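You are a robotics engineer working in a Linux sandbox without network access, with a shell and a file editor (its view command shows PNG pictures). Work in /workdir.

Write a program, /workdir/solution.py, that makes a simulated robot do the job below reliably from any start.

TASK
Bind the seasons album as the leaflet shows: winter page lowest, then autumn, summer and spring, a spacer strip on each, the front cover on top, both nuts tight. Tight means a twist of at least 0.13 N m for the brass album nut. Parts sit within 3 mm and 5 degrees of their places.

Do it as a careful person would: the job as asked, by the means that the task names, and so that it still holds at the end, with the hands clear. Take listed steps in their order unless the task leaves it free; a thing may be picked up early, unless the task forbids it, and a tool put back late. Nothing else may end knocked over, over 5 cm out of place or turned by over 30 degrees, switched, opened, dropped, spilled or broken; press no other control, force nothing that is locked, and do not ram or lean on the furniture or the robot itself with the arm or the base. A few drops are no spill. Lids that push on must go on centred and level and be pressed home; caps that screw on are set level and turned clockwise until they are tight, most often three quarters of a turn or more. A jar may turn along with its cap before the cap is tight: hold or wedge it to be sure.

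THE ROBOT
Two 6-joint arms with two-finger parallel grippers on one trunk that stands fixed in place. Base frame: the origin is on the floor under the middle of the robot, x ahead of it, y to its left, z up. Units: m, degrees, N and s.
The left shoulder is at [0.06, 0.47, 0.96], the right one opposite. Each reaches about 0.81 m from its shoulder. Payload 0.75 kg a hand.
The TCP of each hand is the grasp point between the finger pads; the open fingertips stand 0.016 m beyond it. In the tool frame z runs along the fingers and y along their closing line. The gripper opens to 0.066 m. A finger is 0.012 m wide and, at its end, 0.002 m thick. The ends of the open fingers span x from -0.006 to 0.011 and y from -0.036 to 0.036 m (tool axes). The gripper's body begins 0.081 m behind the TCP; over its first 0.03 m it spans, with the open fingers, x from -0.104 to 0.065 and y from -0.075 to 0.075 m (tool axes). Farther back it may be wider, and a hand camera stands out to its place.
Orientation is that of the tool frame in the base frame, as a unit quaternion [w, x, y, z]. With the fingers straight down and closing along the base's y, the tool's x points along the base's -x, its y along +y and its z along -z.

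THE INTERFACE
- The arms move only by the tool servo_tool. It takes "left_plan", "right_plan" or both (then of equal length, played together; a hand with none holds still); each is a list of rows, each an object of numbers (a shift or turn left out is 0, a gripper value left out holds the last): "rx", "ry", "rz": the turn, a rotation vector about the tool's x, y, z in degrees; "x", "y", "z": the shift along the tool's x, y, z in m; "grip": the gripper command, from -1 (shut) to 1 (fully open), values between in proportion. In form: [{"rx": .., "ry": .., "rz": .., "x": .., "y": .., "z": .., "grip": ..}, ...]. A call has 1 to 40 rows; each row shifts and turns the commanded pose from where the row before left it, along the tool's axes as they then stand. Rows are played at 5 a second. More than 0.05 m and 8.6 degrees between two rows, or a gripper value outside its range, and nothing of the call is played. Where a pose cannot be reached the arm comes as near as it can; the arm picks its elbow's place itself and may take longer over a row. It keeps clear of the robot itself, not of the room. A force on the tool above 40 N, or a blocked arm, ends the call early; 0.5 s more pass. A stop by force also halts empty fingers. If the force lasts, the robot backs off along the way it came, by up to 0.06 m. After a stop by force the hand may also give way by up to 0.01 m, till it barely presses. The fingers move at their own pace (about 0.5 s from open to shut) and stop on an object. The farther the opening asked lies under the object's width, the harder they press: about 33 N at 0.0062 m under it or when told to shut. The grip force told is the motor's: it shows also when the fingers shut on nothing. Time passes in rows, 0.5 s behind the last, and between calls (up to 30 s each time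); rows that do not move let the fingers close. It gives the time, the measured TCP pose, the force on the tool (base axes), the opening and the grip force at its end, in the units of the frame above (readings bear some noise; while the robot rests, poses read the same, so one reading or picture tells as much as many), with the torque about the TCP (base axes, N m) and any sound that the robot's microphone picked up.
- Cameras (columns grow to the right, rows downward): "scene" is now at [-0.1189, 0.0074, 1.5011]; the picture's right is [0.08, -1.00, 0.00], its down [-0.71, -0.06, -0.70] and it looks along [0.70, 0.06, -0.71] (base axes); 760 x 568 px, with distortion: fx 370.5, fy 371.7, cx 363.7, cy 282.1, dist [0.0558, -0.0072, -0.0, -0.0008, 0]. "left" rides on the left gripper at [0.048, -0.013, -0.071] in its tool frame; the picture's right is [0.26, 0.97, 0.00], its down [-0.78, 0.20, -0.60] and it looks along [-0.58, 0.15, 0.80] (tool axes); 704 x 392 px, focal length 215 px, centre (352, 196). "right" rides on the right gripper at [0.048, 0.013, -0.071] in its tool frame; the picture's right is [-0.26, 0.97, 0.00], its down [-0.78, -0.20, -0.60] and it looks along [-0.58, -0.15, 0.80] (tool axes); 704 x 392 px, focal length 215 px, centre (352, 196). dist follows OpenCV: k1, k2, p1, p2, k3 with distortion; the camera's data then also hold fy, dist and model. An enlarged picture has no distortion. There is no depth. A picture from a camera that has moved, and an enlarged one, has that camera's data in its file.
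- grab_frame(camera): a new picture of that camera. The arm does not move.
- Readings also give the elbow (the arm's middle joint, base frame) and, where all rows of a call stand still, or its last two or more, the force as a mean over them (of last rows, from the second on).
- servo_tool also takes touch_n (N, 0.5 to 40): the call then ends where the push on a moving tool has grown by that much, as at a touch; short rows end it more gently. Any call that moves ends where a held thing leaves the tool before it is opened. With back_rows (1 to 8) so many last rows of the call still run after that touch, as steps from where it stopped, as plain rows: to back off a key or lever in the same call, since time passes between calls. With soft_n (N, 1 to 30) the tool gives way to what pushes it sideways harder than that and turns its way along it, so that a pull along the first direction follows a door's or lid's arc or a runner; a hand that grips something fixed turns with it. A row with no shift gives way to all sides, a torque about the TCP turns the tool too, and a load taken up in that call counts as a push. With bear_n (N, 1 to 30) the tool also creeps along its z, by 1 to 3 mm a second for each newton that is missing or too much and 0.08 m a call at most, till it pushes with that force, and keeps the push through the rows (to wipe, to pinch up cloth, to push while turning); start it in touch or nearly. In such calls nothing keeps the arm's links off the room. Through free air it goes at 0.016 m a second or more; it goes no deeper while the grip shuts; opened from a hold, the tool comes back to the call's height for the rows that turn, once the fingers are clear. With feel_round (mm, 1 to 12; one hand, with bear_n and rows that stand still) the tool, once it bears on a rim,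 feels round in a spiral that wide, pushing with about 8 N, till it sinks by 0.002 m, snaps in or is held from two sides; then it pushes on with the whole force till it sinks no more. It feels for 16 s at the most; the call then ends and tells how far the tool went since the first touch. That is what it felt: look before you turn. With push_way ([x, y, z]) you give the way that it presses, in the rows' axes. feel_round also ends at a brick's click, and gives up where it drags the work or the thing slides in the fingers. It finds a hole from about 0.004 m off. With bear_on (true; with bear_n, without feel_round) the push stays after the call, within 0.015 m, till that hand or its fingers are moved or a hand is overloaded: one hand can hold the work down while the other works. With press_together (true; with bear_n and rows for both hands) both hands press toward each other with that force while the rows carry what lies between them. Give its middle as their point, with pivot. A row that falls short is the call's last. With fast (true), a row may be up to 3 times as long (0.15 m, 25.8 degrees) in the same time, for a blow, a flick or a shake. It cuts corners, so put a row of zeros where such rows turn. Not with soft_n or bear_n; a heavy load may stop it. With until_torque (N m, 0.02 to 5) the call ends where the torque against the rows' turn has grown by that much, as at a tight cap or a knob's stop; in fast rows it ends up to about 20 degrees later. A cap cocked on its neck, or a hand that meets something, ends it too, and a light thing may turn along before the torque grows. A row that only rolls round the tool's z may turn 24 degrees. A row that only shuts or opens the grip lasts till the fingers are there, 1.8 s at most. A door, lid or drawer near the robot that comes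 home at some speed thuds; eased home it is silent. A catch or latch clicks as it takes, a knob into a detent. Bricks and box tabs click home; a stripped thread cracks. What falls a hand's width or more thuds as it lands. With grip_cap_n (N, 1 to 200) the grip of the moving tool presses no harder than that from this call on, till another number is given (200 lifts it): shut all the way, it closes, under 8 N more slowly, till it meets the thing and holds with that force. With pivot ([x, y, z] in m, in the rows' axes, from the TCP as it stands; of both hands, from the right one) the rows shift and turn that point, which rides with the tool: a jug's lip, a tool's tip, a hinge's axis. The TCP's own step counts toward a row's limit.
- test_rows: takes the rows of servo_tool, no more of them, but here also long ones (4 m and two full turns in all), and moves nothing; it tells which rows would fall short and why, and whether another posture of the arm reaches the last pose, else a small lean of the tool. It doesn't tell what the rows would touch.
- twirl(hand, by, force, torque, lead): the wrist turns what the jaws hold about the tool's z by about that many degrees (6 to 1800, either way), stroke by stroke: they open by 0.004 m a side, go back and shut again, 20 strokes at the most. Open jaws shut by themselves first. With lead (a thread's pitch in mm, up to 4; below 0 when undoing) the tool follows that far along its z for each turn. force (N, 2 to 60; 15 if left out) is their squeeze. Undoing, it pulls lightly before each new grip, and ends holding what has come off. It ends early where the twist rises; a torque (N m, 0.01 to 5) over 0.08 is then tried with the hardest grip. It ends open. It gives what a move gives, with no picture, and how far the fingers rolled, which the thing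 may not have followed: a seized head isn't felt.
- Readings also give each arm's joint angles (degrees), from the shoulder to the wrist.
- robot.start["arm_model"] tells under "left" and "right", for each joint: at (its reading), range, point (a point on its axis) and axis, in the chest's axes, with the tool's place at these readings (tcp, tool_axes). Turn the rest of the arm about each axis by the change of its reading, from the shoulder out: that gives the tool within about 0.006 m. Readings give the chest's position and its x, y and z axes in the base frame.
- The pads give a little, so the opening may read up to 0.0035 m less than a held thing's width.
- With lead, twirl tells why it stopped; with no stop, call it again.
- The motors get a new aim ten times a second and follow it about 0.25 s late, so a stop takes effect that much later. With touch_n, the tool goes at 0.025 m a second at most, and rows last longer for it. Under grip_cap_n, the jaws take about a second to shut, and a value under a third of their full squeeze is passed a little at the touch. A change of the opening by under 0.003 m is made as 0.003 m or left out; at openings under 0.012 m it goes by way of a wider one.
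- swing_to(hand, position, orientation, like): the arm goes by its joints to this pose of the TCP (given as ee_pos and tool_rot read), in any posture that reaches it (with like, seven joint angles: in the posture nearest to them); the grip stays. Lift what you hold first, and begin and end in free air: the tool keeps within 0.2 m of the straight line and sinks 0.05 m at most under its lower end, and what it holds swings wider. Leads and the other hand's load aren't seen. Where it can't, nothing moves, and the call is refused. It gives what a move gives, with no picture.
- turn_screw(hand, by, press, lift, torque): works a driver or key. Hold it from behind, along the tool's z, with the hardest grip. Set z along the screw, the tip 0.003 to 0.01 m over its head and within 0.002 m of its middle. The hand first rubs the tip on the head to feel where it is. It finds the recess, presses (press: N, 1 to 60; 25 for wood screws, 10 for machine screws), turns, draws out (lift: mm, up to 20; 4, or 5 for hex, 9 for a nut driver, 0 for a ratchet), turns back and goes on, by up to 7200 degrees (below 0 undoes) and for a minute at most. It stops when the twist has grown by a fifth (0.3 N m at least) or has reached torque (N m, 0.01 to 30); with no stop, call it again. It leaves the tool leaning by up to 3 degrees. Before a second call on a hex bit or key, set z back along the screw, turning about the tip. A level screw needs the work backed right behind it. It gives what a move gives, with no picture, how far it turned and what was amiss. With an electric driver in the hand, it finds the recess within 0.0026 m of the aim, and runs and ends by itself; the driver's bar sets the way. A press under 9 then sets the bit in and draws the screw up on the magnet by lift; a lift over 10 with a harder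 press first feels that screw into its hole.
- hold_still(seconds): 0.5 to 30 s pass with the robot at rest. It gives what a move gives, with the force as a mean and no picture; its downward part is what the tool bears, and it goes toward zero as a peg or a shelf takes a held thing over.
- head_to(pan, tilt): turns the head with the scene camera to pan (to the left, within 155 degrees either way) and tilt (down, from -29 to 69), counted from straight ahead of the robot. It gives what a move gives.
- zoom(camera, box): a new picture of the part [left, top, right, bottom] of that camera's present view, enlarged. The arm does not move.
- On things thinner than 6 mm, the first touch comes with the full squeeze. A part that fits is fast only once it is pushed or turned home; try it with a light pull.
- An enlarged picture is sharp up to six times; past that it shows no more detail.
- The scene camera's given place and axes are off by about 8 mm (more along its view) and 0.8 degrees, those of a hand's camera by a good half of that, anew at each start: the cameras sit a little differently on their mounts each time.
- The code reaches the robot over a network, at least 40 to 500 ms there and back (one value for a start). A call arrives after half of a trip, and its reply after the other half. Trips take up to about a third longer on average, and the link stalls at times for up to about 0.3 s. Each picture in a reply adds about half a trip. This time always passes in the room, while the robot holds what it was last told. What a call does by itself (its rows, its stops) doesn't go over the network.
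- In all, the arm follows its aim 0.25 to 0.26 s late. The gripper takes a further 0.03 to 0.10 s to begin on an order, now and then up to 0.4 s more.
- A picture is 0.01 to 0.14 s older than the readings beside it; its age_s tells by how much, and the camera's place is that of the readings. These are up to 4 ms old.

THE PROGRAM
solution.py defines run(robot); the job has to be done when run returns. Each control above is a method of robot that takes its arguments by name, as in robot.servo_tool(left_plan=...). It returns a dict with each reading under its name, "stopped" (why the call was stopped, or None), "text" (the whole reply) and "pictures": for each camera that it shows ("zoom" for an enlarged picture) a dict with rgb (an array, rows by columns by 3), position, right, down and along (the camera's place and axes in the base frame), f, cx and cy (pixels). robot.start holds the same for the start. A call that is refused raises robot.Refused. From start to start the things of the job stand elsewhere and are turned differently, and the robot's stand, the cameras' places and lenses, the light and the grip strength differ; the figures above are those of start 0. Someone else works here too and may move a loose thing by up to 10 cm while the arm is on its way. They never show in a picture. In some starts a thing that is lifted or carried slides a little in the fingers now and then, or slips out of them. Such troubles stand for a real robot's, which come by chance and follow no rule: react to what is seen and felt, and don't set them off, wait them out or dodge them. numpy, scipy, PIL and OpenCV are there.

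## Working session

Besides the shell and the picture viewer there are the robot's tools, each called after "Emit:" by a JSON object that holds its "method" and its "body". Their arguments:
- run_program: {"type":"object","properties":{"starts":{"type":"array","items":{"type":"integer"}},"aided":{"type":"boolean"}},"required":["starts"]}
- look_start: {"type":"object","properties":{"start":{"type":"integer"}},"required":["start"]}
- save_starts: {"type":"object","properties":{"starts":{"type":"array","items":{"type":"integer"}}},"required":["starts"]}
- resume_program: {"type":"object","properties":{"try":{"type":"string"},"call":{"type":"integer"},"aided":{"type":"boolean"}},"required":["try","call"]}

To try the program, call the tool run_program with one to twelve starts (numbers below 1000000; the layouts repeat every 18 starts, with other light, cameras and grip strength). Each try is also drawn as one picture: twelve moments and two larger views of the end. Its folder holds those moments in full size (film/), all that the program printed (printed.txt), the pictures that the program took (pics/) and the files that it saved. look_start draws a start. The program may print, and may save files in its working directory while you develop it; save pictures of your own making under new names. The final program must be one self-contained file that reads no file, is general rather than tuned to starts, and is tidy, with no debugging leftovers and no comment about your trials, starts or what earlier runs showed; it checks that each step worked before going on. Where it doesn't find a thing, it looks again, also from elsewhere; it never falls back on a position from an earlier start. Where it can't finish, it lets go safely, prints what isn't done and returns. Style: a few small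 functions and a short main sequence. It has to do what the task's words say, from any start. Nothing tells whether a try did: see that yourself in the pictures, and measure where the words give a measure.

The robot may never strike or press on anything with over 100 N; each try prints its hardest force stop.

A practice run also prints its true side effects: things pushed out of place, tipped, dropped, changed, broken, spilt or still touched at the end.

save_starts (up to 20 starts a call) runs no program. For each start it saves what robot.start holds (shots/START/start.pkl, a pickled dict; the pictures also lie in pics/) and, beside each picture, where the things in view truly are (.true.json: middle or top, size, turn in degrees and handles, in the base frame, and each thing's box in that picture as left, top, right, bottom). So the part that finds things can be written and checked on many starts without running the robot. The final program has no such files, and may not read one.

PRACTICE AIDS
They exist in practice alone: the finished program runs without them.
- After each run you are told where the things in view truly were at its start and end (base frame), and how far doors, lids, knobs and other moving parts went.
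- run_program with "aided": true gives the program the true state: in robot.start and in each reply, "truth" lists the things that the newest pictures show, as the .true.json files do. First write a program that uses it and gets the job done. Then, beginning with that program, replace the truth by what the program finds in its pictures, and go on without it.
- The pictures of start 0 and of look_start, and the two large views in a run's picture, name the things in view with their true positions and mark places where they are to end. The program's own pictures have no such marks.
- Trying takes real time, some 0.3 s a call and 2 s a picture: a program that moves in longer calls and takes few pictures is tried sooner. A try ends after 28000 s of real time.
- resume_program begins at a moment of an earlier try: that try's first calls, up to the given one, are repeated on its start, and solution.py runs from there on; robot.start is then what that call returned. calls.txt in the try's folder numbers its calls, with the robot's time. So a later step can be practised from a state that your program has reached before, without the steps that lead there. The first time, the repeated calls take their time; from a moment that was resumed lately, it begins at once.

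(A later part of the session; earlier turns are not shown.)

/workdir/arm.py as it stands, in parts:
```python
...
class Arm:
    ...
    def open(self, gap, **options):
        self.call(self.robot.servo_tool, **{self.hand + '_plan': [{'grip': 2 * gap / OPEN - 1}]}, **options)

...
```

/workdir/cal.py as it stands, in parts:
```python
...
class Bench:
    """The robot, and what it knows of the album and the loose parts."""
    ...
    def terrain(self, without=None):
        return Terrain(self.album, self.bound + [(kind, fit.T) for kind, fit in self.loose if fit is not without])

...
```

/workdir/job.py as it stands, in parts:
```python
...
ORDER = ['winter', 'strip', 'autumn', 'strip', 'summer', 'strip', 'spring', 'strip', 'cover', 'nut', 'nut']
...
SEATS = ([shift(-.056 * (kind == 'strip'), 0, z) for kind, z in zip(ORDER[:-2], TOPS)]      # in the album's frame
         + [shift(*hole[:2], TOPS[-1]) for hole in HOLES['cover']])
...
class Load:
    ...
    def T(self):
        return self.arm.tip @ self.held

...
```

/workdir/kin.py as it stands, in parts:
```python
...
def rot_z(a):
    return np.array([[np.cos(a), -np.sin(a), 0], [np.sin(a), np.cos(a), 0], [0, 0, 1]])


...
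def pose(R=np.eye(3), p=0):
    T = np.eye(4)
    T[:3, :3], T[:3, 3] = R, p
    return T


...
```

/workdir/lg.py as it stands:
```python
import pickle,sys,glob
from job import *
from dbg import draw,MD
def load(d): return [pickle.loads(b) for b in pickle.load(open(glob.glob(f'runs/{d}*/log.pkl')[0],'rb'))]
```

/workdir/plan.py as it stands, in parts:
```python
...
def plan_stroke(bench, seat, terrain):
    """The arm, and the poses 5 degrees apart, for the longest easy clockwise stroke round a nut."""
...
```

```bash
cd /workdir && cat cal.py plan.py
```

```text
from arm import *
# ---------------------------------------------------------------- the bench

RESTS = [(-.335, -.112), (-.335, 0), (-.17, -.112), (-.17, 0), (.17, -.112)]    # the board's pairs of bars, from the album
HOLES = dict(strip=np.array([[0, .03, 0], [0, -.03, 0]]), nut=np.zeros((1, 3)),
             **{kind: np.array([[-.056, .03, 0], [-.056, -.03, 0]]) for kind in FLATS})
KNOB = dict(strip=(0, 0), nut=(0, 0), cover=(.01, -.002), **{kind: (.031, .002) for kind in PAGES})
POST = .062     # the posts' height over the back cover


def solid(kind):
    """Points that fill a part."""
    x, y = abs(OUTLINE[kind][:, :2]).max(0)
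    return block((-x, x), (-y, y), (-THICK[kind], 0))


class Terrain:
    """A map of how high things stand, each a little widened."""
    CELL = .004

    def __init__(self, album, parts):
        x, y = np.mgrid[0:1:self.CELL, -1:1:self.CELL]
        behind = apply(inv(album), np.dstack([x, y, 0 * x]))[..., 1] - .065
        leaflet = (album[2, 3] + np.clip(behind / .55, .06, .28)) * (behind > 0)
        self.height = np.maximum(np.maximum(leaflet, .86 * (x < .2)), album[2, 3] - THICK['back']).astype('f4')
        self.add(album, (0, 0), (.078, .058), .004)
        for hole in HOLES['cover']:
            self.add(album, hole[:2], (.003, .003), POST)
        for x, y in RESTS:
            for side in (-.05, .05):
                self.add(album, (x + side, y), (.005, .043), REST - THICK['back'])
        for kind, T in parts:
            self.add(T, (0, 0), solid(kind).max(0)[:2], 0)
            if kind in FLATS:
                self.add(T, KNOB[kind], (.019, .019), .01)

    def cells(self, points):
        return np.clip(np.round((points[:, :2] + [0, 1]) / self.CELL).astype(int), 0, np.array(self.height.shape) - 1)

    def add(self, T, middle, half, top):
        points = apply(T, block(*[(m - h - .004, m + h + .004) for m, h in zip(middle, half)], (top, top), .002))
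        np.maximum.at(self.height, tuple(self.cells(points).T), points[:, 2].astype('f4'))

    def clearance(self, points):
        return (points[:, 2] - self.height[tuple(self.cells(points).T)]).min()


def lying(T, height):
    """How far a part is from lying level with its top at a height."""
    return lenient(np.array([(T[2, 3] - height) / .0002, T[0, 2] / .002, T[1, 2] / .002]))


def fuse(fits, height=None):
    """The pose of a part that agrees best with these fits, and with its likely height."""
    def misses(d):
        T = fits[-1].T @ twist(d)
        return np.concatenate([fit.miss(fit.view.T, T) for fit in fits] + ([lying(T, height)] if height else []))
    return fits[-1].T @ twist(least_squares(misses, np.zeros(6), x_scale=.001).x)


class Bench:
    """The robot, and what it knows of the album and the loose parts."""

    def __init__(self, robot):
        self.head, self.arms = Head(robot), [Arm(robot, hand) for hand in SIDE]
        self.album, self.loose, self.bound = None, [], []

    def terrain(self, without=None):
        return Terrain(self.album, self.bound + [(kind, fit.T) for kind, fit in self.loose if fit is not without])

    def height(self, kind, T):
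        """How high a part's top is if it lies there on the board or on its bars."""
        board = self.album[2, 3] - THICK['back']
        on_bars = kind in FLATS and abs((inv(self.album) @ T)[0, 3]) > .07
        return board + REST * on_bars + THICK[kind]

    def on_album(self, T):
        return (abs((inv(self.album) @ T)[:2, 3]) < [.068, .048]).all()

    def laid(self, kind, fit):
        """The pose of a part if it lies level on the album or else on the board."""
        stack = max([T[2, 3] for k, T in self.bound if k in FLATS], default=self.album[2, 3])
        T = fuse([fit], stack + THICK[kind])
        return T if self.on_album(T) else fuse([fit], self.height(kind, fit.T))

    def look_at_album(self):
        return self.head.look(apply(self.album, np.array([0, 0, .03])), .1)

    def find_album(self):
        for turn in (None, (0, 47), (15, 47), (-15, 47), (0, 35)):
            if turn:
                self.head.turn(*turn)
            near = np.array([.48, .05, .753])
            for fit in detect(self.head.look(near, .3), 'back', near, .3):
                fit = Fit(self.head.look(fit.T[:3, 3] + [.01, 0, .02], .11), OUTLINE['back'], fit.T, 14)
                if fit.match > .4:
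                    self.album = levelled(fit.T)
                    return fit
        raise Trouble('the back cover is not to be seen')

    def search(self, views, wanted):
        """Picks the loose parts of the kinds in a list out of views (view, side); the first kind may lie askew."""
        found = []
        for view, side in views:
            for kind in dict.fromkeys(wanted):
                near = self.album @ shift(side, -.06)
                search = view, kind, np.r_[near[:2, 3], self.height(kind, near)], .25, wanted.count(kind) + 1
                for fit in detect(*search):
                    fit.T = self.laid(kind, fit)
                    found.append((fit.match * fit.seen, kind, fit))
                if kind == wanted[0] != 'nut':
                    found += [(fit.match * fit.seen - .08, kind, fit) for fit in detect(*search, askew=True)]
        self.loose, taken = [], self.bound + [('cover', self.album)]
        for _, kind, fit in sorted(found, key=lambda f: -f[0]):
            eye = fit.view.T[:3, 3]
            ray = unit(fit.T[:3, 3] - eye)
            twin = any(k == kind and norm(np.cross(T[:3, 3] - eye, ray)) < .015 for k, T in taken)
            on_leaflet = (inv(self.album) @ fit.T)[1, 3] > .06
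            if not twin and not on_leaflet and len(self.all(kind)) < wanted.count(kind):
                self.loose.append((kind, fit))
                taken.append((kind, fit.T))

    def all(self, kind):
        return [fit for k, fit in self.loose if k == kind]

    def survey(self, wanted):
        """Finds the loose parts with the scene camera, and with the hands' if the first kind doesn't show."""
        views = [(self.head.look(apply(self.album, np.array([side, -.06, 0])), .3), side) for side in (-.23, .23)]
        self.search(views, wanted)
        if not self.all(wanted[0]):
            views += [(view, -.2 * SIDE[arm.hand]) for arm in self.arms for view in tour(arm, self.album)]
            self.search(views, wanted)


# ---------------------------------------------------------------- calibration

def adjust(eyes, parts, sightings):
    """Fits the errors of the cameras and arms, and the parts' poses, to all sightings (eye, part, fit)."""
    cuts = np.cumsum([len(eye.errors) for eye in eyes])
    rises = [THICK[kind] + REST * (kind in FLATS) for kind, _ in parts]

    def unpack(x):
        *errors, moves = np.split(x[1:], cuts)
        return dict(zip(eyes, errors)), [T @ twist(d) for (_, T), d in zip(parts, moves.reshape(-1, 6))]

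    def misses(x):
        errors, poses = unpack(x)
        cameras = {view: eye.camera(view.reading, errors[eye]) for eye, view in {(eye, fit.view) for eye, _, fit in sightings}}
        return np.concatenate([[(x[0] - .75) / .03]] + [errors[eye] / eye.SPREAD for eye in eyes]
                              + [lying(T, x[0] + rise) for T, rise in zip(poses, rises)]
                              + [fit.miss(cameras[fit.view], poses[k]) for _, k, fit in sightings])

    x = np.r_[parts[0][1][2, 3] - rises[0], np.concatenate([eye.errors for eye in eyes]), np.zeros(6 * len(parts))]
    errors, poses = unpack(least_squares(misses, x, x_scale='jac', max_nfev=25, ftol=1e-3).x)
    for eye in eyes:
        eye.errors = errors[eye]
    return [(kind, T) for (kind, _), T in zip(parts, poses)]


def viewpoint(arm, point, turn, lean):
    """A pose within reach from which the hand's camera sees a point."""
    way = point - shoulder(arm.hand)
    for lean in np.radians(np.arange(lean, 56, 2)):
        R = pointing(np.arctan2(way[1], way[0]) + np.radians(turn) * SIDE[arm.hand], lean)
        T = pose(R, point - R @ (.22 * rot_y(-.3)[:, 2] + arm.mount[:3, 3]))
        T[2, 3] = max(T[2, 3], point[2] + .11)
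        if norm(apply(T, np.array([0, 0, -.216])) - shoulder(arm.hand)) < .57:
            break
    return T


def tour(arm, album):
    """Views of the arm's side of the board from several postures."""
    views = []
    arm.open(OPEN)
    for side, turn, lean in (.27, -50, 0), (.27, 5, 15), (.17, 50, 10), (.02, 30, 25), (0, 0, 20), (0, -25, 30), (.12, -30, 15):
        with suppress(Trouble):
            arm.swing(viewpoint(arm, apply(album, np.array([-side * SIDE[arm.hand], -.05 * (side > .1), 0])), turn, lean))
            arm.call(arm.robot.hold_still, seconds=.5)
            views.append(arm.look())
    arm.swing(arm.rest)
    return views


def remount(arm, views):
    """Finds how the camera sits on the hand by the fingers in its views, and gives these views anew."""
    blend = dict(views[0].picture, rgb=np.mean([view.picture['rgb'] for view in views], 0))
    arm.mount = shift(*-find_fingers(View(blend, arm.mount)).T[:3, 3]) @ arm.mount
    views = [View(view.picture, arm.camera(view.reading, arm.errors), view.reading) for view in views]
    for view in views:
        view.hide_fingers(view.T @ inv(arm.mount), OPEN)
    return views


def sight(view, kind, T, reach):
    """The fit of a part in a hand camera's view, if it shows well: searched for, or within a reach in pixels."""
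    if norm((T - view.T)[:3, 3]) > .36:
        return []
    if reach:
        fits = [Fit(view, OUTLINE[kind], T, reach, (.003, .003, .003, .02, .02, .02))]
    else:
        shown = np.isfinite(view.at(silhouette(view, OUTLINE[kind], T)[1][None])).mean()
        fits = detect(view, kind, T[:3, 3], .05) if kind in FLATS and shown > .6 else []
    return [fit for fit in fits if fit.seen > .4 and fit.match > .4]


def calibrate(bench, wanted):
    """Maps the board with the scene camera, and fits both arms' errors to that map."""
    for arm in bench.arms:
        arm.swing(arm.rest)
    back = bench.find_album()
    bench.survey(wanted)
    found = [('back', back)] + [(kind, fit) for kind, fit in bench.loose if kind != 'nut']
    scene = [(bench.head, k, fit) for k, (_, fit) in enumerate(found)]
    parts = adjust([bench.head], [(kind, fit.T) for kind, fit in found], scene)
    views = [(arm, view) for arm in bench.arms for view in remount(arm, tour(arm, levelled(parts[0][1])))]
    for reach in (None, 6, 4):
        sightings = [(arm, k, fit) for arm, view in views for k, part in enumerate(parts) for fit in sight(view, *part, reach)]
        parts = adjust([bench.head] + bench.arms, parts, scene + sightings)
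        for arm, view in views:
            view.T = arm.camera(view.reading, arm.errors)
    for arm in bench.arms:
        if len({fit.view for eye, _, fit in sightings if eye is arm}) < 4:
            raise Trouble(f'the {arm.hand} camera saw too little to calibrate its arm')
    bench.album = levelled(parts[0][1])



from cal import *
# ---------------------------------------------------------------- planning

GAP = dict(strip=.042, nut=.042, cover=.062, **{kind: .058 for kind in PAGES})     # the opening before a grasp
WIDTH = dict(strip=.018, nut=.022, cover=.036, **{kind: .033 for kind in PAGES})
TURNS = dict(strip=2, nut=24)       # how many ways round a part fits
LEANS = np.radians([-28, -14, 0, 10, 20, 28, 35, 41, 46, 50])


def grip_at(kind, azimuth, lean):
    """The pose of the fingertips in a part's frame that holds it as low as they can go."""
    floor = .001 - (0 if kind in FLATS else THICK[kind])
    tilt = .0055 * np.sin(lean) * np.array([np.cos(azimuth), np.sin(azimuth), np.sign(lean)])
    return pose(pointing(azimuth, lean), np.r_[KNOB[kind], floor] + tilt)


def grips(kind):
    azimuths = dict(strip=(90, 270), cover=(41, 90, 139, 221, 270, 319)).get(kind, range(0, 360, 15))
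    return [grip_at(kind, azimuth, lean) for azimuth in np.radians(azimuths) for lean in LEANS]


def strain(hand, T, terrain, fingertips):
    """How awkward a pose of the fingertips is; infinite if it's out of reach or touches something."""
    reach = norm(apply(T, np.array([-TIP[0, 3], 0, -.216])) - shoulder(hand))
    if not .25 < reach < .588:
        return np.inf
    q = np.degrees(inverse(hand, T @ inv(TIP)))
    if q[1] > 68.5 or abs(q[3]) > 115 or not 18 < q[4] < 118 or abs(q[5]) > 160:
        return np.inf
    room = terrain.clearance(apply(T, BODY))
    if room < .004 or terrain.clearance(apply(T, fingertips)) < -.003:
        return np.inf
    lean = np.arccos(np.clip(-T[2, 2], -1, 1))
    margins = np.array([(.58 - reach) / .015, (68 - q[1]) / 1.5, (q[4] - 25) / 8, (room - .01) / .008])
    return (lean / .7) ** 2 + (q[5] / 150) ** 2 + np.exp(-margins).sum()


def alike(kind, T):
    """All poses in which a part looks as in this one."""
    count = TURNS.get(kind, 1)
    return [T @ pose(rot_z(2 * np.pi * k / count)) for k in range(count)]


def spots(bench, kind, terrain):
    """Poses on the bare middle of the board where a part can be put down to take it anew."""
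    found = []
    for x in (0, -.03, .03, -.06, .06):
        for y in (-.115, -.14):
            for turn in np.radians(np.arange(0, 360, 30)):
                T = bench.album @ pose(rot_z(turn), [x, y, THICK[kind] - THICK['back']])
                if terrain.clearance(apply(T, solid(kind) * [1.1, 1.1, 1])) > -.002:
                    found.append(T)
    return found


def hole_offsets(kind, T, goal):
    return apply(T, HOLES[kind]) - apply(goal, HOLES[kind])


def entry(bench, kind, goal):
    """How high over its goal a part meets the posts' ends."""
    return bench.album[2, 3] + POST + THICK[kind] - goal[2, 3]


def on_posts(bench, kind, T, goal):
    offsets = hole_offsets(kind, T, goal)
    return norm(offsets[:, :2], axis=1).max() < .006 and offsets[:, 2].max() < entry(bench, kind, goal) - .002


def plan(bench, kind, start, goal, terrain):
    """The first leg of the easiest way to bring a part to its goal: its cost, arm, grip, end, and if it is the last."""
    hands = [(arm, grip) for arm in bench.arms for grip in grips(kind)]
    fingertips = finger_points(GAP[kind])

    def costs(T):
        return np.array([strain(arm.hand, T @ grip, terrain, fingertips) for arm, grip in hands])

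    # A page pivots about the fingers' closing line, the more easily the farther that line passes from its holes.
    pivoting = np.array([3 * grip[1, 1] ** 2 * (kind in FLATS) for _, grip in hands])
    threaded = [T for T in alike(kind, goal) if on_posts(bench, kind, start, T)]
    first, places = costs(start), threaded or alike(kind, goal)
    table, onward = np.array([2 * costs(T) + pivoting for T in places]), np.zeros(len(places))
    relays = spots(bench, kind, terrain) if (first + table).min() > 9 and not threaded else []
    if relays:
        more = np.array([costs(T) for T in relays])
        table, onward = np.vstack([table, more]), np.r_[onward, np.full(len(relays), np.inf)]
        for _ in range(3):
            onward[len(places):] = 4 + (more + (table + onward[:, None]).min(0)).min(1)
    total = first + table + onward[:, None]
    k, g = np.unravel_index(total.argmin(), total.shape)
    return total[k, g], *hands[g], (places + relays)[k], k < len(places)


def plan_stroke(bench, seat, terrain):
    """The arm, and the poses 5 degrees apart, for the longest easy clockwise stroke round a nut."""
    choices = []
    for arm in bench.arms:
        for lean in abs(LEANS):
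            poses = [shift(*seat[:3, 3]) @ shift(z=.003) @ grip_at('nut', azimuth, lean)
                     for azimuth in np.radians(np.arange(180, -180, -5))]
            costs = np.array([strain(arm.hand, T, terrain, finger_points(GAP['nut'])) for T in poses])
            choices += [(costs[k:k + n].mean() + .3 * costs[k:k + n].max() + 50 / n, arm, poses[k:k + n])
                        for n in range(7, 36, 2) for k in range(len(poses) - n)]
    cost, arm, poses = min(choices, key=lambda choice: choice[0])
    if not np.isfinite(cost):
        raise Trouble('no hand can turn the nut')
    return arm, poses
```

```bash
cd /workdir && cat p1.py; cat a2.py; cat pr.sh; ls runs | tail -30; ls shots
```

```text
import pickle,json,glob,time,sys
from plan import *
np.set_printoptions(precision=3,suppress=True,linewidth=200)
class R: pass
K={'winter page':'winter','autumn page':'autumn','summer page':'summer','spring page':'spring','album front cover':'cover','spacer strip':'strip','brass album nut':'nut'}
ORDER=['winter','strip','autumn','strip','summer','strip','spring','strip','cover','nut','nut']
def seats(album):
    z,out,n=0,[],0
    for kind in ORDER:
        if kind=='nut': out.append(album@shift(-.056,.03*(1-2*n),z+.01));n+=1;continue
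        z+=THICK[kind];out.append(album@shift(-.056*(kind=='strip'),0,z))
    return out
for s in map(int,sys.argv[1:]):
    r=R();r.start=pickle.load(open(f'shots/{s}/start.pkl','rb'));b=Bench(r)
    tr=json.load(open(glob.glob(f'shots/{s}/pics/*scene*.true.json')[0]))['things']
    c=[t for t in tr if t['name']=='album back cover'][0]['centre'];b.album=pose(rot_z(-np.pi/2),[c[0],c[1],.753])
    loose=[]
    for t in tr:
        if t['name'] in K:
            k=K[t['name']];f=R();f.T=pose(rot_z(np.radians(t['yaw'])),[*t['centre'][:2],.749+THICK[k]+REST*(k in FLATS)]);b.loose.append((k,f))
    t0=time.time();out=[]
    for kind,goal in zip(ORDER,seats(b.album)):
        c=[f for k,f in b.loose if k==kind]
        if not c: out.append(kind+' missing');b.bound.append((kind,goal));continue
        f=c[-1];o=kind[:3]+':'
        for n in range(4):
            cost,arm,grip,place,final=plan(b,kind,f.T,goal,b.terrain(f))
            if not np.isfinite(cost): o+=' FAIL';break
            A,B=f.T@grip,place@grip;az=lambda T:np.degrees(np.arctan2(T[1,1],T[0,1]))-90
            o+=f' {arm.hand[0].upper()}{np.degrees(np.arctan2(grip[2,0],-grip[2,2]))*-1:.0f}({(az(A)+180)%360-180:.0f}>{(az(B)+180)%360-180:.0f})'+(f'c{cost:.0f}' if n==0 else '');f.T=place
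            if final: break
        out.append(o);b.loose=[l for l in b.loose if l[1] is not f];b.bound.append((kind,goal))
    print(s,b.album[:2,3],f'{time.time()-t0:.0f}s',' | '.join(out))
from lg import *
import json,cv2,os
from dev import restore
def pic(path):
    d=json.load(open(path[:-4]+'.json')); d['rgb']=cv2.imread(path)[...,::-1].copy(); return d
def bench_at(run,k):
    b,_=restore(None,glob.glob(f'runs/{run}/state{k}_*')[0]); return b
def feed(b,paths):
    it=iter(paths)
    def look(point,radius):
        p=pic(next(it)); return View(p,b.head.camera(camera_pose(p),b.head.errors),camera_pose(p))
    b.head.look=look
if __name__=='__main__':
    z=sorted(glob.glob('runs/015_start5/pics/*zoom.png'))
    b=bench_at('015_start5',7); feed(b,z[-3:-1]); b.survey(ORDER[7:])
    for k,f in b.loose: print(k,f.T[:3,3]*1e3,heading(f.T)*57.3,f.match,f.seen)
    print(z[-3:])
#!/bin/bash
# print the filtered output of the last run
n=$(ls runs | tail -1 | cut -c1-3); for d in runs/${n}_*; do echo "== $d"; grep -E "$1" $d/say.txt | cut -c1-${2:-170}; done
007_start12
009_start0
009_start10
009_start13
009_start15
009_start2
009_start4
009_start5
009_start7
010_start7
011_start10
011_start7
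012_start10
013_start10
014_start10
014_start13
014_start9
015_start0
015_start10
015_start4
015_start5
016_start10
017_start10
018_start10
019_start10
020_start10
021_start10
022_start0
022_start4
022_start5
0
1
10
11
12
13
14
15
16
17
2
3
4
5
6
7
8
9
```

```bash
cd /workdir && export OMP_NUM_THREADS=1 && (timeout 550 python3 p1.py 0 1 2 3 4 5 6 7 8 > o0.txt 2>&1 & timeout 550 python3 p1.py 9 10 11 12 13 14 15 16 17 > o1.txt 2>&1; wait); cat o0.txt o1.txt
```

```text
0 [0.606 0.05 ] 5s win: L10(30>-60)c15 L46(-105>-15) | str: R20(0>0)c10 L35(0>0) | aut: L20(0>-90)c14 L46(-105>-15) | str: R20(0>0)c10 L35(0>0) | sum: L41(-45>-45)c9 | str: R28(0>0)c10 L35(0>0) | spr: R20(120>30)c13 L41(-120>-30) | str: R35(0>0)c11 L35(0>0) | cov: L10(7>-90)c12 L35(41>-49) | nut: R20(92>45)c9 L35(-90>-30) | nut: R20(-30>60)c7 L20(-45>-30)
1 [0.506 0.   ] 2s win: L0(-105>-15)c7 R20(105>15) | str: R10(0>90)c6 L20(-90>0) | aut: L28(-30>-30)c6 | str: R10(0>90)c6 L20(-90>0) | sum: L28(-45>-45)c7 | str: R10(0>90)c6 L20(-90>0) | spr: R20(15>15)c4 | str: R10(0>90)c6 L20(-90>0) | cov: L41(0>0)c6 | nut: R41(105>45)c7 | nut: R28(105>45)c4
2 [0.456 0.   ] 2s win: L28(0>0)c8 | str: R0(45>90)c5 L10(-90>0) | aut: L20(-30>-30)c4 | str: R10(0>90)c5 L10(-90>0) | sum: L20(-45>-45)c5 | str: R10(0>90)c5 L10(-90>0) | spr: R10(15>15)c2 | str: R41(0>0)c8 | cov: L28(0>0)c4 | nut: R35(-75>45)c5 | nut: R28(120>45)c3
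3 [ 0.506 -0.05 ] 2s win: L10(-120>-30)c6 R10(105>15) | str: R0(0>90)c9 L35(-90>0) | aut: L20(-60>-60)c6 R10(15>15) | str: R0(0>90)c9 L35(-90>0) | sum: L10(-105>-15)c7 R10(105>15) | str: R35(0>0)c7 | spr: R10(15>15)c2 | str: R35(0>0)c6 | cov: R28(49>49)c5 | nut: R28(-75>45)c4 | nut: R20(105>45)c2
4 [ 0.556 -0.05 ] 2s win: L20(-120>-30)c8 R20(105>15) | str: R10(0>90)c14 L46(-90>0) | aut: L28(-60>-60)c8 R20(15>15) | str: R10(0>90)c13 L46(-90>0) | sum: L20(-105>-15)c8 R20(105>15) | str: R10(0>90)c12 L46(-90>0) | spr: R20(15>15)c4 | str: R10(0>90)c12 L46(-90>0) | cov: R35(49>49)c6 | nut: R41(90>30)c7 | nut: R28(-61>45)c3
5 [0.506 0.15 ] 5s win: L10(-15>-15)c2 | str: R20(0>30)c7 L0(30>0) | aut: L10(0>0)c1 | str: R20(0>30)c6 L0(30>0) | sum: L10(0>0)c1 | str: R28(0>30)c6 L0(30>0) | spr: L20(-15>-15)c2 | str: L28(0>0)c4 | cov: L0(0>0)c1 | nut: R20(120>60)c6 L0(-45>-60) | nut: L35(-60>-90)c5
6 [ 0.456 -0.05 ] 2s win: L10(-120>-30)c6 R10(90>0) | str: R-14(-180>-180)c7 | aut: L28(-45>-45)c8 | str: R20(0>0)c5 | sum: L10(-105>-15)c5 R10(90>0) | str: R20(0>0)c4 | spr: R0(0>0)c1 | str: R20(0>0)c4 | cov: R20(49>49)c4 | nut: R20(105>45)c3 | nut: R20(120>45)c2
7 [0.456 0.05 ] 2s win: L10(-15>-15)c4 | str: R10(0>90)c5 L10(-90>0) | aut: L10(-15>-15)c2 | str: R10(0>90)c5 L0(-90>0) | sum: L10(-15>-15)c2 | str: R10(-4>90)c5 L0(-90>0) | spr: R20(15>15)c4 | str: R10(0>90)c5 L0(-90>0) | cov: L10(0>0)c2 | nut: R41(120>60)c8 | nut: R35(120>60)c4
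8 [0.456 0.   ] 2s win: L28(0>0)c8 | str: R10(0>90)c6 L10(-90>0) | aut: L20(-30>-30)c4 | str: R10(0>90)c5 L10(-90>0) | sum: L20(-45>-45)c5 | str: R10(0>90)c5 L10(-90>0) | spr: R10(15>15)c2 | str: R41(0>0)c8 | cov: L28(0>0)c4 | nut: R35(-75>45)c5 | nut: R28(120>45)c3
9 [0.506 0.1  ] 9s win: L10(-15>-15)c3 | str: R10(8>30)c6 L10(30>0) | aut: L10(-15>-15)c2 | str: R10(0>30)c5 L0(30>0) | sum: L10(-15>-15)c2 | str: R20(0>60)c6 L0(-120>0) | spr: L28(-30>-30)c4 | str: R20(0>90)c6 L0(-90>0) | cov: L10(0>0)c2 | nut: R10(85>60)c5 L10(-60>-30) | nut: R10(0>60)c5 L0(-60>-30)
10 [ 0.406 -0.05 ] 2s win: L10(-90>-90)c7 R10(0>0) | str: R10(0>0)c3 | aut: L28(-30>-30)c6 | str: R10(0>0)c2 | sum: L20(-60>-60)c7 | str: R10(0>0)c2 | spr: R0(0>0)c1 | str: R10(0>0)c2 | cov: R20(49>49)c5 | nut: R20(-90>45)c2 | nut: R10(135>60)c1
11 [ 0.556 -0.05 ] 2s win: L20(-120>-30)c8 R20(105>15) | str: R10(0>90)c14 L46(-90>0) | aut: L28(-60>-60)c8 R20(15>15) | str: R10(0>90)c13 L46(-90>0) | sum: L20(-105>-15)c8 R20(105>15) | str: R10(0>90)c12 L46(-90>0) | spr: R20(15>15)c4 | str: R10(0>90)c12 L46(-90>0) | cov: R35(49>49)c6 | nut: R41(90>30)c7 | nut: R28(90>45)c3
12 [0.506 0.05 ] 5s win: L41(15>15)c8 | str: R10(0>90)c5 L10(-90>0) | aut: L20(-30>-30)c3 | str: R10(0>90)c5 L10(-90>0) | sum: L20(-30>-30)c4 | str: R10(0>90)c5 L10(-90>0) | spr: R35(15>15)c6 | str: R10(0>90)c6 L10(-90>0) | cov: L20(0>0)c3 | nut: R0(30>60)c6 L20(-90>-45) | nut: R41(-41>45)c6
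13 [0.556 0.1  ] 7s win: L20(-45>-45)c6 | str: R20(0>30)c7 L10(30>0) | aut: L20(-30>-30)c3 | str: R20(0>30)c6 L10(30>0) | sum: L20(-30>-30)c3 | str: R20(0>30)c7 L10(30>0) | spr: L35(-30>-30)c6 | str: R35(0>90)c8 L10(-90>0) | cov: L-28(2>-180)c3 | nut: R20(99>60)c7 L20(-90>-30) | nut: R20(90>60)c6 L10(-45>-30)
14 [0.556 0.1  ] 7s win: L20(-45>-45)c6 | str: R20(2>30)c7 L10(30>0) | aut: L20(-30>-30)c3 | str: R20(0>30)c6 L10(30>0) | sum: L20(-30>-30)c3 | str: R20(0>30)c7 L10(30>0) | spr: L35(-30>-30)c6 | str: R35(0>90)c8 L10(-90>0) | cov: L20(0>0)c3 | nut: R20(-25>45)c7 L20(-90>-30) | nut: R20(-20>60)c6 L10(-45>-30)
15 [0.506 0.   ] 2s win: L0(-105>-15)c7 R20(105>15) | str: R10(0>90)c6 L20(-90>0) | aut: L28(-30>-30)c6 | str: R10(0>90)c6 L20(-90>0) | sum: L28(-45>-45)c7 | str: R10(0>90)c6 L20(-90>0) | spr: R20(15>15)c4 | str: R10(0>90)c6 L20(-90>0) | cov: L28(40>-49)c5 | nut: R41(105>45)c7 | nut: R28(105>45)c4
16 [0.506 0.   ] 2s win: L0(-105>-15)c7 R20(105>15) | str: R10(0>90)c6 L20(-90>0) | aut: L28(-30>-30)c6 | str: R10(0>90)c6 L20(-90>0) | sum: L28(-45>-45)c7 | str: R10(0>90)c6 L20(-90>0) | spr: R20(15>15)c4 | str: R10(0>90)c6 L20(-90>0) | cov: L41(0>0)c6 | nut: R41(108>45)c7 | nut: R28(105>45)c4
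17 [0.506 0.1  ] 9s win: L10(-15>-15)c3 | str: R10(0>30)c6 L10(30>0) | aut: L10(-15>-15)c2 | str: R10(0>30)c5 L0(30>0) | sum: L10(-15>-15)c2 | str: R20(0>60)c6 L0(-120>0) | spr: L28(-30>-30)c4 | str: R20(0>90)c6 L0(-90>0) | cov: L10(0>0)c2 | nut: R10(-29>60)c5 L10(-60>-30) | nut: R10(0>60)c5 L0(-60>-30)
```

```bash
cd /workdir && export OMP_NUM_THREADS=1 && cat > p4.py <<'E'
import pickle,json,glob,time,sys
from job import *
class R: pass
for s in (0,1,2,3,4,5,6,7,9,10,12,13):
    r=R();r.start=pickle.load(open(f'shots/{s}/start.pkl','rb'));b=Bench(r)
    tr=json.load(open(glob.glob(f'shots/{s}/pics/*scene*.true.json')[0]))['things']
    c=[t for t in tr if t['name']=='album back cover'][0]['centre'];b.album=pose(rot_z(-np.pi/2),[c[0],c[1],.753])
    b.bound=[(k,b.album@T) for k,T in zip(ORDER[:9],SEATS)]
    o=f'{s} {b.album[:2,3]}'
    for k in (9,10):
        t0=time.time()
        arm,poses=plan_stroke(b,b.album@SEATS[k],b.terrain())
        az=lambda T:(np.degrees(np.arctan2(T[1,1],T[0,1]))-90+180)%360-180
        o+=f' | {arm.hand} {5*len(poses)-5} deg lean {np.degrees(np.arccos(-poses[0][2,2])):.0f} az {az(poses[0]):.0f}>{az(poses[-1]):.0f} {time.time()-t0:.1f}s'
        b.bound.append(('nut',b.album@SEATS[k]))
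    print(o)
E
python3 p4.py; python3 a2.py; ls runs/022_start0 runs/022_start0/pics | head -60
```

```text
0 [0.606 0.05 ] | left 70 deg lean 41 az 5>-65 0.2s | left 100 deg lean 28 az 15>-85 0.2s
1 [0.506 0.   ] | left 100 deg lean 28 az 10>-90 0.2s | left 140 deg lean 14 az 25>-115 0.2s
2 [0.456 0.   ] | left 130 deg lean 20 az 20>-110 0.2s | left 170 deg lean 10 az 35>-135 0.3s
3 [ 0.506 -0.05 ] | left 80 deg lean 35 az -5>-85 0.2s | left 110 deg lean 28 az 5>-105 0.2s
4 [ 0.556 -0.05 ] | left 70 deg lean 46 az -5>-75 0.2s | left 90 deg lean 35 az 0>-90 0.2s
5 [0.506 0.15 ] | left 170 deg lean 10 az 55>-115 0.2s | left 170 deg lean 0 az 55>-115 0.3s
6 [ 0.456 -0.05 ] | left 100 deg lean 28 az 5>-95 0.2s | left 130 deg lean 20 az 15>-115 0.3s
7 [0.456 0.05 ] | left 170 deg lean 10 az 45>-125 0.3s | left 170 deg lean 0 az 40>-130 0.3s
9 [0.506 0.1  ] | left 170 deg lean 10 az 50>-120 0.2s | left 170 deg lean 0 az 50>-120 0.3s
10 [ 0.406 -0.05 ] | left 130 deg lean 20 az 15>-115 0.2s | left 170 deg lean 10 az 30>-140 0.3s
12 [0.506 0.05 ] | left 120 deg lean 20 az 25>-95 0.2s | left 170 deg lean 10 az 45>-125 0.2s
13 [0.556 0.1  ] | left 110 deg lean 20 az 25>-85 0.2s | left 170 deg lean 10 az 50>-120 0.2s
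cover [388.25 322.8  759.08] -89.69816824516732 0.8277938759396185 1.0
strip [502.37 -37.05 756.11] 90.20997145972349 0.8026532766865705 1.0
nut [ 401.03 -137.99  757.1 ] 179.11762702839204 0.7114513784655008 1.0
nut [ 404.19 -175.11  757.1 ] -2.6321036127319024 0.6965987305297423 1.0
['runs/015_start5/pics/427_zoom.png', 'runs/015_start5/pics/428_zoom.png', 'runs/015_start5/pics/429_zoom.png']
runs/022_start0:
calls.txt
film
film.png
out.pkl
pics
printed.txt
say.txt
solution.py

runs/022_start0/pics:
000_left.json
000_left.png
000_right.json
000_right.png
000_scene.json
000_scene.png
```

Emit:
{"method": "run_program", "body": {"starts": [0,4,5,10,1,7], "aided": true}}

```text
start 0: the program ran to its end; ended at 2211 s after 1000 calls; force stops 0; side effects: none; picture: runs/023_start0/film.png
truly, at the start (base frame, m): winter page middle [0.494, 0.385, 0.763], turned -90.0 degrees; spacer strip middle [0.606, -0.085, 0.753], turned -90.0 degrees; autumn page middle [0.606, 0.22, 0.763], turned -90.0 degrees; spacer strip middle [0.606, -0.14, 0.753], turned -90.0 degrees; summer page middle [0.606, 0.385, 0.763], turned -90.0 degrees; spacer strip middle [0.606, -0.195, 0.753], turned -90.0 degrees; spring page middle [0.494, -0.12, 0.763], turned -90.0 degrees; spacer strip middle [0.606, -0.25, 0.753], turned -90.0 degrees; album front cover middle [0.477, 0.161, 0.763], turned 97.0 degrees; brass album nut middle [0.504, -0.24, 0.754], turned -90.0 degrees; brass album nut middle [0.492, -0.288, 0.754], turned 77.0 degrees; album board middle [0.546, 0.05, 0.748], turned -90.0 degrees; album back cover middle [0.606, 0.05, 0.782], turned -90.0 degrees
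truly, at the end (base frame, m): winter page middle [0.607, 0.049, 0.759], turned -90.0 degrees; spacer strip middle [0.607, 0.106, 0.796], turned 90.0 degrees; autumn page middle [0.607, 0.049, 0.771], turned -90.0 degrees; spacer strip middle [0.607, 0.106, 0.784], turned -90.0 degrees; summer page middle [0.607, 0.049, 0.783], turned -90.0 degrees; spacer strip middle [0.607, 0.105, 0.772], turned -90.0 degrees; spring page middle [0.607, 0.05, 0.795], turned -90.0 degrees; spacer strip middle [0.607, 0.105, 0.76], turned -90.0 degrees; album front cover middle [0.607, 0.05, 0.808], turned -90.0 degrees; brass album nut middle [0.637, 0.105, 0.81], turned -96.0 degrees; brass album nut middle [0.577, 0.106, 0.81], turned 143.0 degrees; half-made scrapbook page middle [0.54, -0.645, 0.74], its own corners [[0.456, -0.58, 0.74], [0.475, -0.729, 0.74], [0.624, -0.71, 0.74], [0.605, -0.561, 0.74]], 100% lying open; card offcut middle [0.475, 0.74, 0.741], turned -125.0 degrees
Once more, as the left arm was stopped (stopped in row 11 (left hand): the held thing left the tool; the commanded pose is now the measured one).
The nut is tight at 0.14 N m.
The nut is tight at 0.24 N m.

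start 4: the program ran to its end; ended at 1185 s after 677 calls; force stops 0; side effects: none; picture: runs/023_start4/film.png
truly, at the start (base frame, m): winter page middle [0.444, 0.285, 0.763], turned -90.0 degrees; spacer strip middle [0.556, -0.185, 0.753], turned -90.0 degrees; autumn page middle [0.556, 0.12, 0.763], turned -90.0 degrees; spacer strip middle [0.556, -0.24, 0.753], turned -90.0 degrees; summer page middle [0.556, 0.285, 0.763], turned -90.0 degrees; spacer strip middle [0.556, -0.295, 0.753], turned -90.0 degrees; spring page middle [0.444, -0.22, 0.763], turned -90.0 degrees; spacer strip middle [0.556, -0.35, 0.753], turned -90.0 degrees; album front cover middle [0.444, 0.12, 0.764], turned -90.0 degrees; brass album nut middle [0.436, -0.344, 0.754], turned 14.0 degrees; brass album nut middle [0.454, -0.4, 0.754], turned -90.0 degrees; album board middle [0.496, -0.05, 0.748], turned -90.0 degrees; album back cover middle [0.556, -0.05, 0.782], turned -90.0 degrees; album leaflet middle [0.724, 0.01, 0.876], turned -90.0 degrees; ink pad middle [0.72, 0.37, 0.748], turned -90.0 degrees; craft mat middle [0.72, -0.03, 0.741], turned -90.0 degrees
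truly, at the end (base frame, m): winter page middle [0.557, -0.051, 0.759], turned -90.0 degrees; spacer strip middle [0.557, 0.005, 0.796], turned 90.0 degrees; autumn page middle [0.557, -0.051, 0.771], turned -90.0 degrees; spacer strip middle [0.557, 0.005, 0.76], turned 90.0 degrees; summer page middle [0.557, -0.051, 0.782], turned -89.0 degrees; spacer strip middle [0.557, 0.005, 0.772], turned 90.0 degrees; spring page middle [0.557, -0.051, 0.794], turned -90.0 degrees; spacer strip middle [0.557, 0.005, 0.784], turned 91.0 degrees; album front cover middle [0.489, -0.014, 0.788], turned -82.0 degrees; brass album nut middle [0.436, -0.344, 0.754], turned 14.0 degrees; brass album nut middle [0.454, -0.4, 0.754], turned -90.0 degrees; card offcut middle [0.425, 0.64, 0.741], turned -125.0 degrees; glitter jar middle [0.52, 0.66, 0.768], turned -80.0 degrees; glue bottle middle [0.6, 0.65, 0.8], turned -110.0 degrees; chipboard tag middle [0.644, -0.52, 0.8], turned -90.0 degrees; half-made scrapbook page middle [0.49, -0.745, 0.74], its own corners [[0.406, -0.68, 0.74], [0.424, -0.829, 0.74], [0.573, -0.811, 0.74], [0.555, -0.662, 0.74]], 100% lying open
Once more, as the right arm was stopped (stopped in row 14 (right hand): the held thing left the tool; the commanded pose is now the measured one).
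Once more, as no hand can bring the cover to the posts.
Once more, as the cover is not where it should be.
Once more, as no hand can bring the cover to the posts.
Once more, as the cover is not where it should be.
Once more, as no hand can bring the cover to the posts.
Once more, as no hand can bring the cover to the posts.
Once more, as no hand can bring the cover to the posts.
Once more, as the cover is not where it should be.
Once more, as no hand can bring the cover to the posts.
Not finished, as the cover could not be put on. Still to do: cover, nut, nut.

start 5: the program ran to its end; ended at 669 s after 377 calls; force stops 0; side effects: none; picture: runs/023_start5/film.png
truly, at the start (base frame, m): winter page middle [0.394, 0.485, 0.763], turned -90.0 degrees; spacer strip middle [0.506, 0.015, 0.753], turned -90.0 degrees; autumn page middle [0.506, 0.32, 0.763], turned -90.0 degrees; spacer strip middle [0.506, -0.04, 0.753], turned -90.0 degrees; summer page middle [0.506, 0.485, 0.763], turned -90.0 degrees; spacer strip middle [0.506, -0.095, 0.753], turned -90.0 degrees; spring page middle [0.394, -0.02, 0.763], turned -90.0 degrees; spacer strip middle [0.506, -0.15, 0.753], turned -90.0 degrees; album front cover middle [0.394, 0.32, 0.764], turned -90.0 degrees; brass album nut middle [0.404, -0.14, 0.754], turned -90.0 degrees; brass album nut middle [0.407, -0.177, 0.754], turned -90.0 degrees; album board middle [0.446, 0.15, 0.748], turned -90.0 degrees; album back cover middle [0.506, 0.15, 0.782], turned -90.0 degrees; word stamp middle [0.62, -0.08, 0.777], turned -90.0 degrees; word stamp middle [0.62, -0.18, 0.777], turned -90.0 degrees; ink pad middle [0.67, 0.57, 0.748], turned -90.0 degrees
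truly, at the end (base frame, m): winter page middle [0.507, 0.15, 0.759], turned -90.0 degrees; spacer strip middle [0.507, 0.206, 0.76], turned -90.0 degrees; autumn page middle [0.506, 0.15, 0.771], turned -90.0 degrees; spacer strip middle [0.363, 0.071, 0.753], turned -115.0 degrees; summer page middle [0.506, 0.15, 0.783], turned -90.0 degrees; spacer strip middle [0.507, 0.206, 0.772], turned -90.0 degrees; spring page middle [0.395, -0.022, 0.763], turned -91.0 degrees; spacer strip middle [0.394, 0.12, 0.753], turned -126.0 degrees; album front cover middle [0.395, 0.32, 0.764], turned -90.0 degrees; brass album nut middle [0.404, -0.14, 0.754], turned -90.0 degrees; brass album nut middle [0.407, -0.177, 0.754], turned -90.0 degrees; half-made scrapbook page middle [0.44, -0.545, 0.74], its own corners [[0.356, -0.48, 0.74], [0.374, -0.629, 0.74], [0.523, -0.611, 0.74], [0.505, -0.462, 0.74]], 100% lying open; flat card middle [0.609, -0.49, 0.8], turned 0.0 degrees; flat card middle [0.631, -0.49, 0.8], turned 0.0 degrees; flat card middle [0.647, -0.49, 0.8], turned 180.0 degrees; chipboard tag middle [0.594, -0.32, 0.8], turned -90.0 degrees
Once more, as the strip is not where it should be.
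Once more, as the strip is not where it should be.
Once more, as the fingers missed the strip.
Once more, as no hand can bring the strip to the posts.
Once more, as no hand can bring the strip to the posts.
Once more, as no hand can bring the strip to the posts.
Once more, as no hand can bring the strip to the posts.
Once more, as no hand can bring the strip to the posts.
Not finished, as the strip could not be put on. Still to do: strip, spring, strip, cover, nut, nut.

start 10: the program ran to its end; ended at 1448 s after 735 calls; force stops 0; side effects: none; picture: runs/023_start10/film.png
truly, at the start (base frame, m): winter page middle [0.294, 0.285, 0.763], turned -90.0 degrees; spacer strip middle [0.406, -0.185, 0.753], turned -90.0 degrees; autumn page middle [0.406, 0.12, 0.763], turned -90.0 degrees; spacer strip middle [0.406, -0.24, 0.753], turned -90.0 degrees; summer page middle [0.406, 0.285, 0.763], turned -90.0 degrees; spacer strip middle [0.406, -0.295, 0.753], turned -90.0 degrees; spring page middle [0.294, -0.22, 0.763], turned -90.0 degrees; spacer strip middle [0.406, -0.35, 0.753], turned -90.0 degrees; album front cover middle [0.294, 0.12, 0.764], turned -90.0 degrees; brass album nut middle [0.304, -0.34, 0.754], turned -90.0 degrees; brass album nut middle [0.304, -0.4, 0.754], turned -90.0 degrees; album board middle [0.346, -0.05, 0.748], turned -90.0 degrees; album back cover middle [0.406, -0.05, 0.782], turned -90.0 degrees; album leaflet middle [0.574, 0.01, 0.876], turned -90.0 degrees; word stamp middle [0.52, -0.28, 0.777], turned -90.0 degrees; craft mat middle [0.57, -0.03, 0.741], turned -90.0 degrees
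truly, at the end (base frame, m): winter page middle [0.412, -0.063, 0.762], turned -90.0 degrees; spacer strip middle [0.412, -0.007, 0.761], turned -90.0 degrees; autumn page middle [0.412, -0.063, 0.774], turned -90.0 degrees; spacer strip middle [0.412, -0.007, 0.773], turned -90.0 degrees; summer page middle [0.411, -0.062, 0.786], turned -90.0 degrees; spacer strip middle [0.412, -0.006, 0.785], turned -90.0 degrees; spring page middle [0.412, -0.061, 0.798], turned -90.0 degrees; spacer strip middle [0.412, -0.005, 0.797], turned -90.0 degrees; album front cover middle [0.412, -0.06, 0.811], turned -90.0 degrees; brass album nut middle [0.442, -0.005, 0.81], turned 11.0 degrees; brass album nut middle [0.382, -0.004, 0.81], turned -178.0 degrees; chipboard tag middle [0.495, -0.52, 0.8], turned -90.0 degrees; chipboard tag middle [0.517, -0.52, 0.8], turned -90.0 degrees; glitter jar middle [0.37, 0.66, 0.768], turned -80.0 degrees; glue bottle middle [0.45, 0.65, 0.8], turned -110.0 degrees; card offcut middle [0.275, 0.64, 0.741], turned -125.0 degrees
The nut is tight at 0.16 N m.
Once more, as the left arm was stopped (stopped in row 12 (left hand): the held thing left the tool; the commanded pose is now the measured one).
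Once more, as the left arm was stopped (stopped in row 10 (left hand): the held thing left the tool; the commanded pose is now the measured one).
Once more, as the left arm was stopped (stopped in row 10 (left hand): the held thing left the tool; the commanded pose is now the measured one).
Not finished, as the nut could not be made tight. Still to do: nut.

start 1: the program ran to its end; ended at 1826 s after 877 calls; force stops 0; side effects: none; picture: runs/023_start1/film.png
truly, at the start (base frame, m): winter page middle [0.394, 0.335, 0.763], turned -90.0 degrees; spacer strip middle [0.506, -0.135, 0.753], turned -90.0 degrees; autumn page middle [0.506, 0.17, 0.763], turned -90.0 degrees; spacer strip middle [0.506, -0.19, 0.753], turned -90.0 degrees; summer page middle [0.506, 0.335, 0.763], turned -90.0 degrees; spacer strip middle [0.506, -0.245, 0.753], turned -90.0 degrees; spring page middle [0.394, -0.17, 0.763], turned -90.0 degrees; spacer strip middle [0.506, -0.3, 0.753], turned -90.0 degrees; album front cover middle [0.394, 0.17, 0.764], turned -90.0 degrees; brass album nut middle [0.404, -0.29, 0.754], turned -90.0 degrees; brass album nut middle [0.404, -0.35, 0.754], turned -90.0 degrees; ink pad middle [0.67, 0.42, 0.748], turned -90.0 degrees; album board middle [0.446, 0.0, 0.748], turned -90.0 degrees; album back cover middle [0.506, 0.0, 0.782], turned -90.0 degrees; note card middle [0.617, 0.57, 0.741], turned -90.0 degrees; album leaflet middle [0.674, 0.06, 0.876], turned -90.0 degrees
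truly, at the end (base frame, m): winter page middle [0.507, -0.001, 0.759], turned -90.0 degrees; spacer strip middle [0.507, 0.055, 0.76], turned 90.0 degrees; autumn page middle [0.507, -0.001, 0.771], turned -90.0 degrees; spacer strip middle [0.507, 0.055, 0.772], turned 90.0 degrees; summer page middle [0.507, -0.001, 0.783], turned -90.0 degrees; spacer strip middle [0.507, 0.055, 0.784], turned 90.0 degrees; spring page middle [0.507, -0.001, 0.795], turned -90.0 degrees; spacer strip middle [0.507, 0.055, 0.796], turned 90.0 degrees; album front cover middle [0.507, -0.001, 0.808], turned -90.0 degrees; brass album nut middle [0.537, 0.055, 0.81], turned 173.0 degrees; brass album nut middle [0.477, 0.055, 0.81], turned -177.0 degrees; card offcut middle [0.375, 0.69, 0.741], turned -125.0 degrees; chipboard tag middle [0.594, -0.47, 0.8], turned -90.0 degrees; half-made scrapbook page middle [0.44, -0.695, 0.74], its own corners [[0.356, -0.63, 0.74], [0.374, -0.779, 0.74], [0.523, -0.761, 0.74], [0.505, -0.612, 0.74]], 100% lying open; glitter jar middle [0.47, 0.71, 0.768], turned -80.0 degrees; chipboard tag middle [0.616, -0.47, 0.8], turned -90.0 degrees
The nut is tight at 0.20 N m.
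Not finished, as the nut could not be made tight. Still to do: nut.

start 7: the program ran to its end; ended at 1736 s after 812 calls; force stops 0; side effects: none; picture: runs/023_start7/film.png
truly, at the start (base frame, m): winter page middle [0.344, 0.385, 0.763], turned -90.0 degrees; spacer strip middle [0.456, -0.085, 0.753], turned -90.0 degrees; autumn page middle [0.456, 0.22, 0.763], turned -90.0 degrees; spacer strip middle [0.456, -0.131, 0.753], turned -94.0 degrees; summer page middle [0.456, 0.385, 0.763], turned -90.0 degrees; spacer strip middle [0.456, -0.195, 0.753], turned -90.0 degrees; spring page middle [0.344, -0.12, 0.763], turned -90.0 degrees; spacer strip middle [0.456, -0.25, 0.753], turned -90.0 degrees; album front cover middle [0.344, 0.22, 0.764], turned -90.0 degrees; brass album nut middle [0.354, -0.24, 0.754], turned -90.0 degrees; brass album nut middle [0.354, -0.3, 0.754], turned -90.0 degrees; album board middle [0.396, 0.05, 0.748], turned -90.0 degrees; album back cover middle [0.456, 0.05, 0.782], turned -90.0 degrees; word stamp middle [0.57, -0.18, 0.777], turned -90.0 degrees; album leaflet middle [0.624, 0.11, 0.876], turned -90.0 degrees; craft mat middle [0.62, 0.07, 0.741], turned -90.0 degrees
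truly, at the end (base frame, m): winter page middle [0.459, 0.047, 0.759], turned -90.0 degrees; spacer strip middle [0.459, 0.103, 0.76], turned 90.0 degrees; autumn page middle [0.459, 0.047, 0.771], turned -90.0 degrees; spacer strip middle [0.459, 0.103, 0.772], turned 90.0 degrees; summer page middle [0.46, 0.047, 0.783], turned -90.0 degrees; spacer strip middle [0.459, 0.103, 0.784], turned 90.0 degrees; spring page middle [0.459, 0.047, 0.795], turned -90.0 degrees; spacer strip middle [0.459, 0.103, 0.796], turned 90.0 degrees; album front cover middle [0.46, 0.047, 0.808], turned -90.0 degrees; brass album nut middle [0.489, 0.103, 0.81], turned -169.0 degrees; brass album nut middle [0.429, 0.103, 0.81], turned -8.0 degrees; half-made scrapbook page middle [0.39, -0.645, 0.74], its own corners [[0.306, -0.58, 0.74], [0.324, -0.729, 0.74], [0.473, -0.71, 0.74], [0.455, -0.562, 0.74]], 100% lying open; chipboard tag middle [0.544, -0.42, 0.8], turned -90.0 degrees; flat card middle [0.559, -0.59, 0.8], turned 0.0 degrees; chipboard tag middle [0.566, -0.42, 0.8], turned -90.0 degrees; flat card middle [0.581, -0.59, 0.8], turned 0.0 degrees
The nut is tight at 0.15 N m.
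Once more, as the left arm was stopped (stopped in row 26 (left hand): the held thing left the tool; the commanded pose is now the measured one).
Once more, as the left arm was stopped (stopped in row 15 (left hand): the held thing left the tool; the commanded pose is now the measured one).
Not finished, as the nut could not be made tight. Still to do: nut.
```

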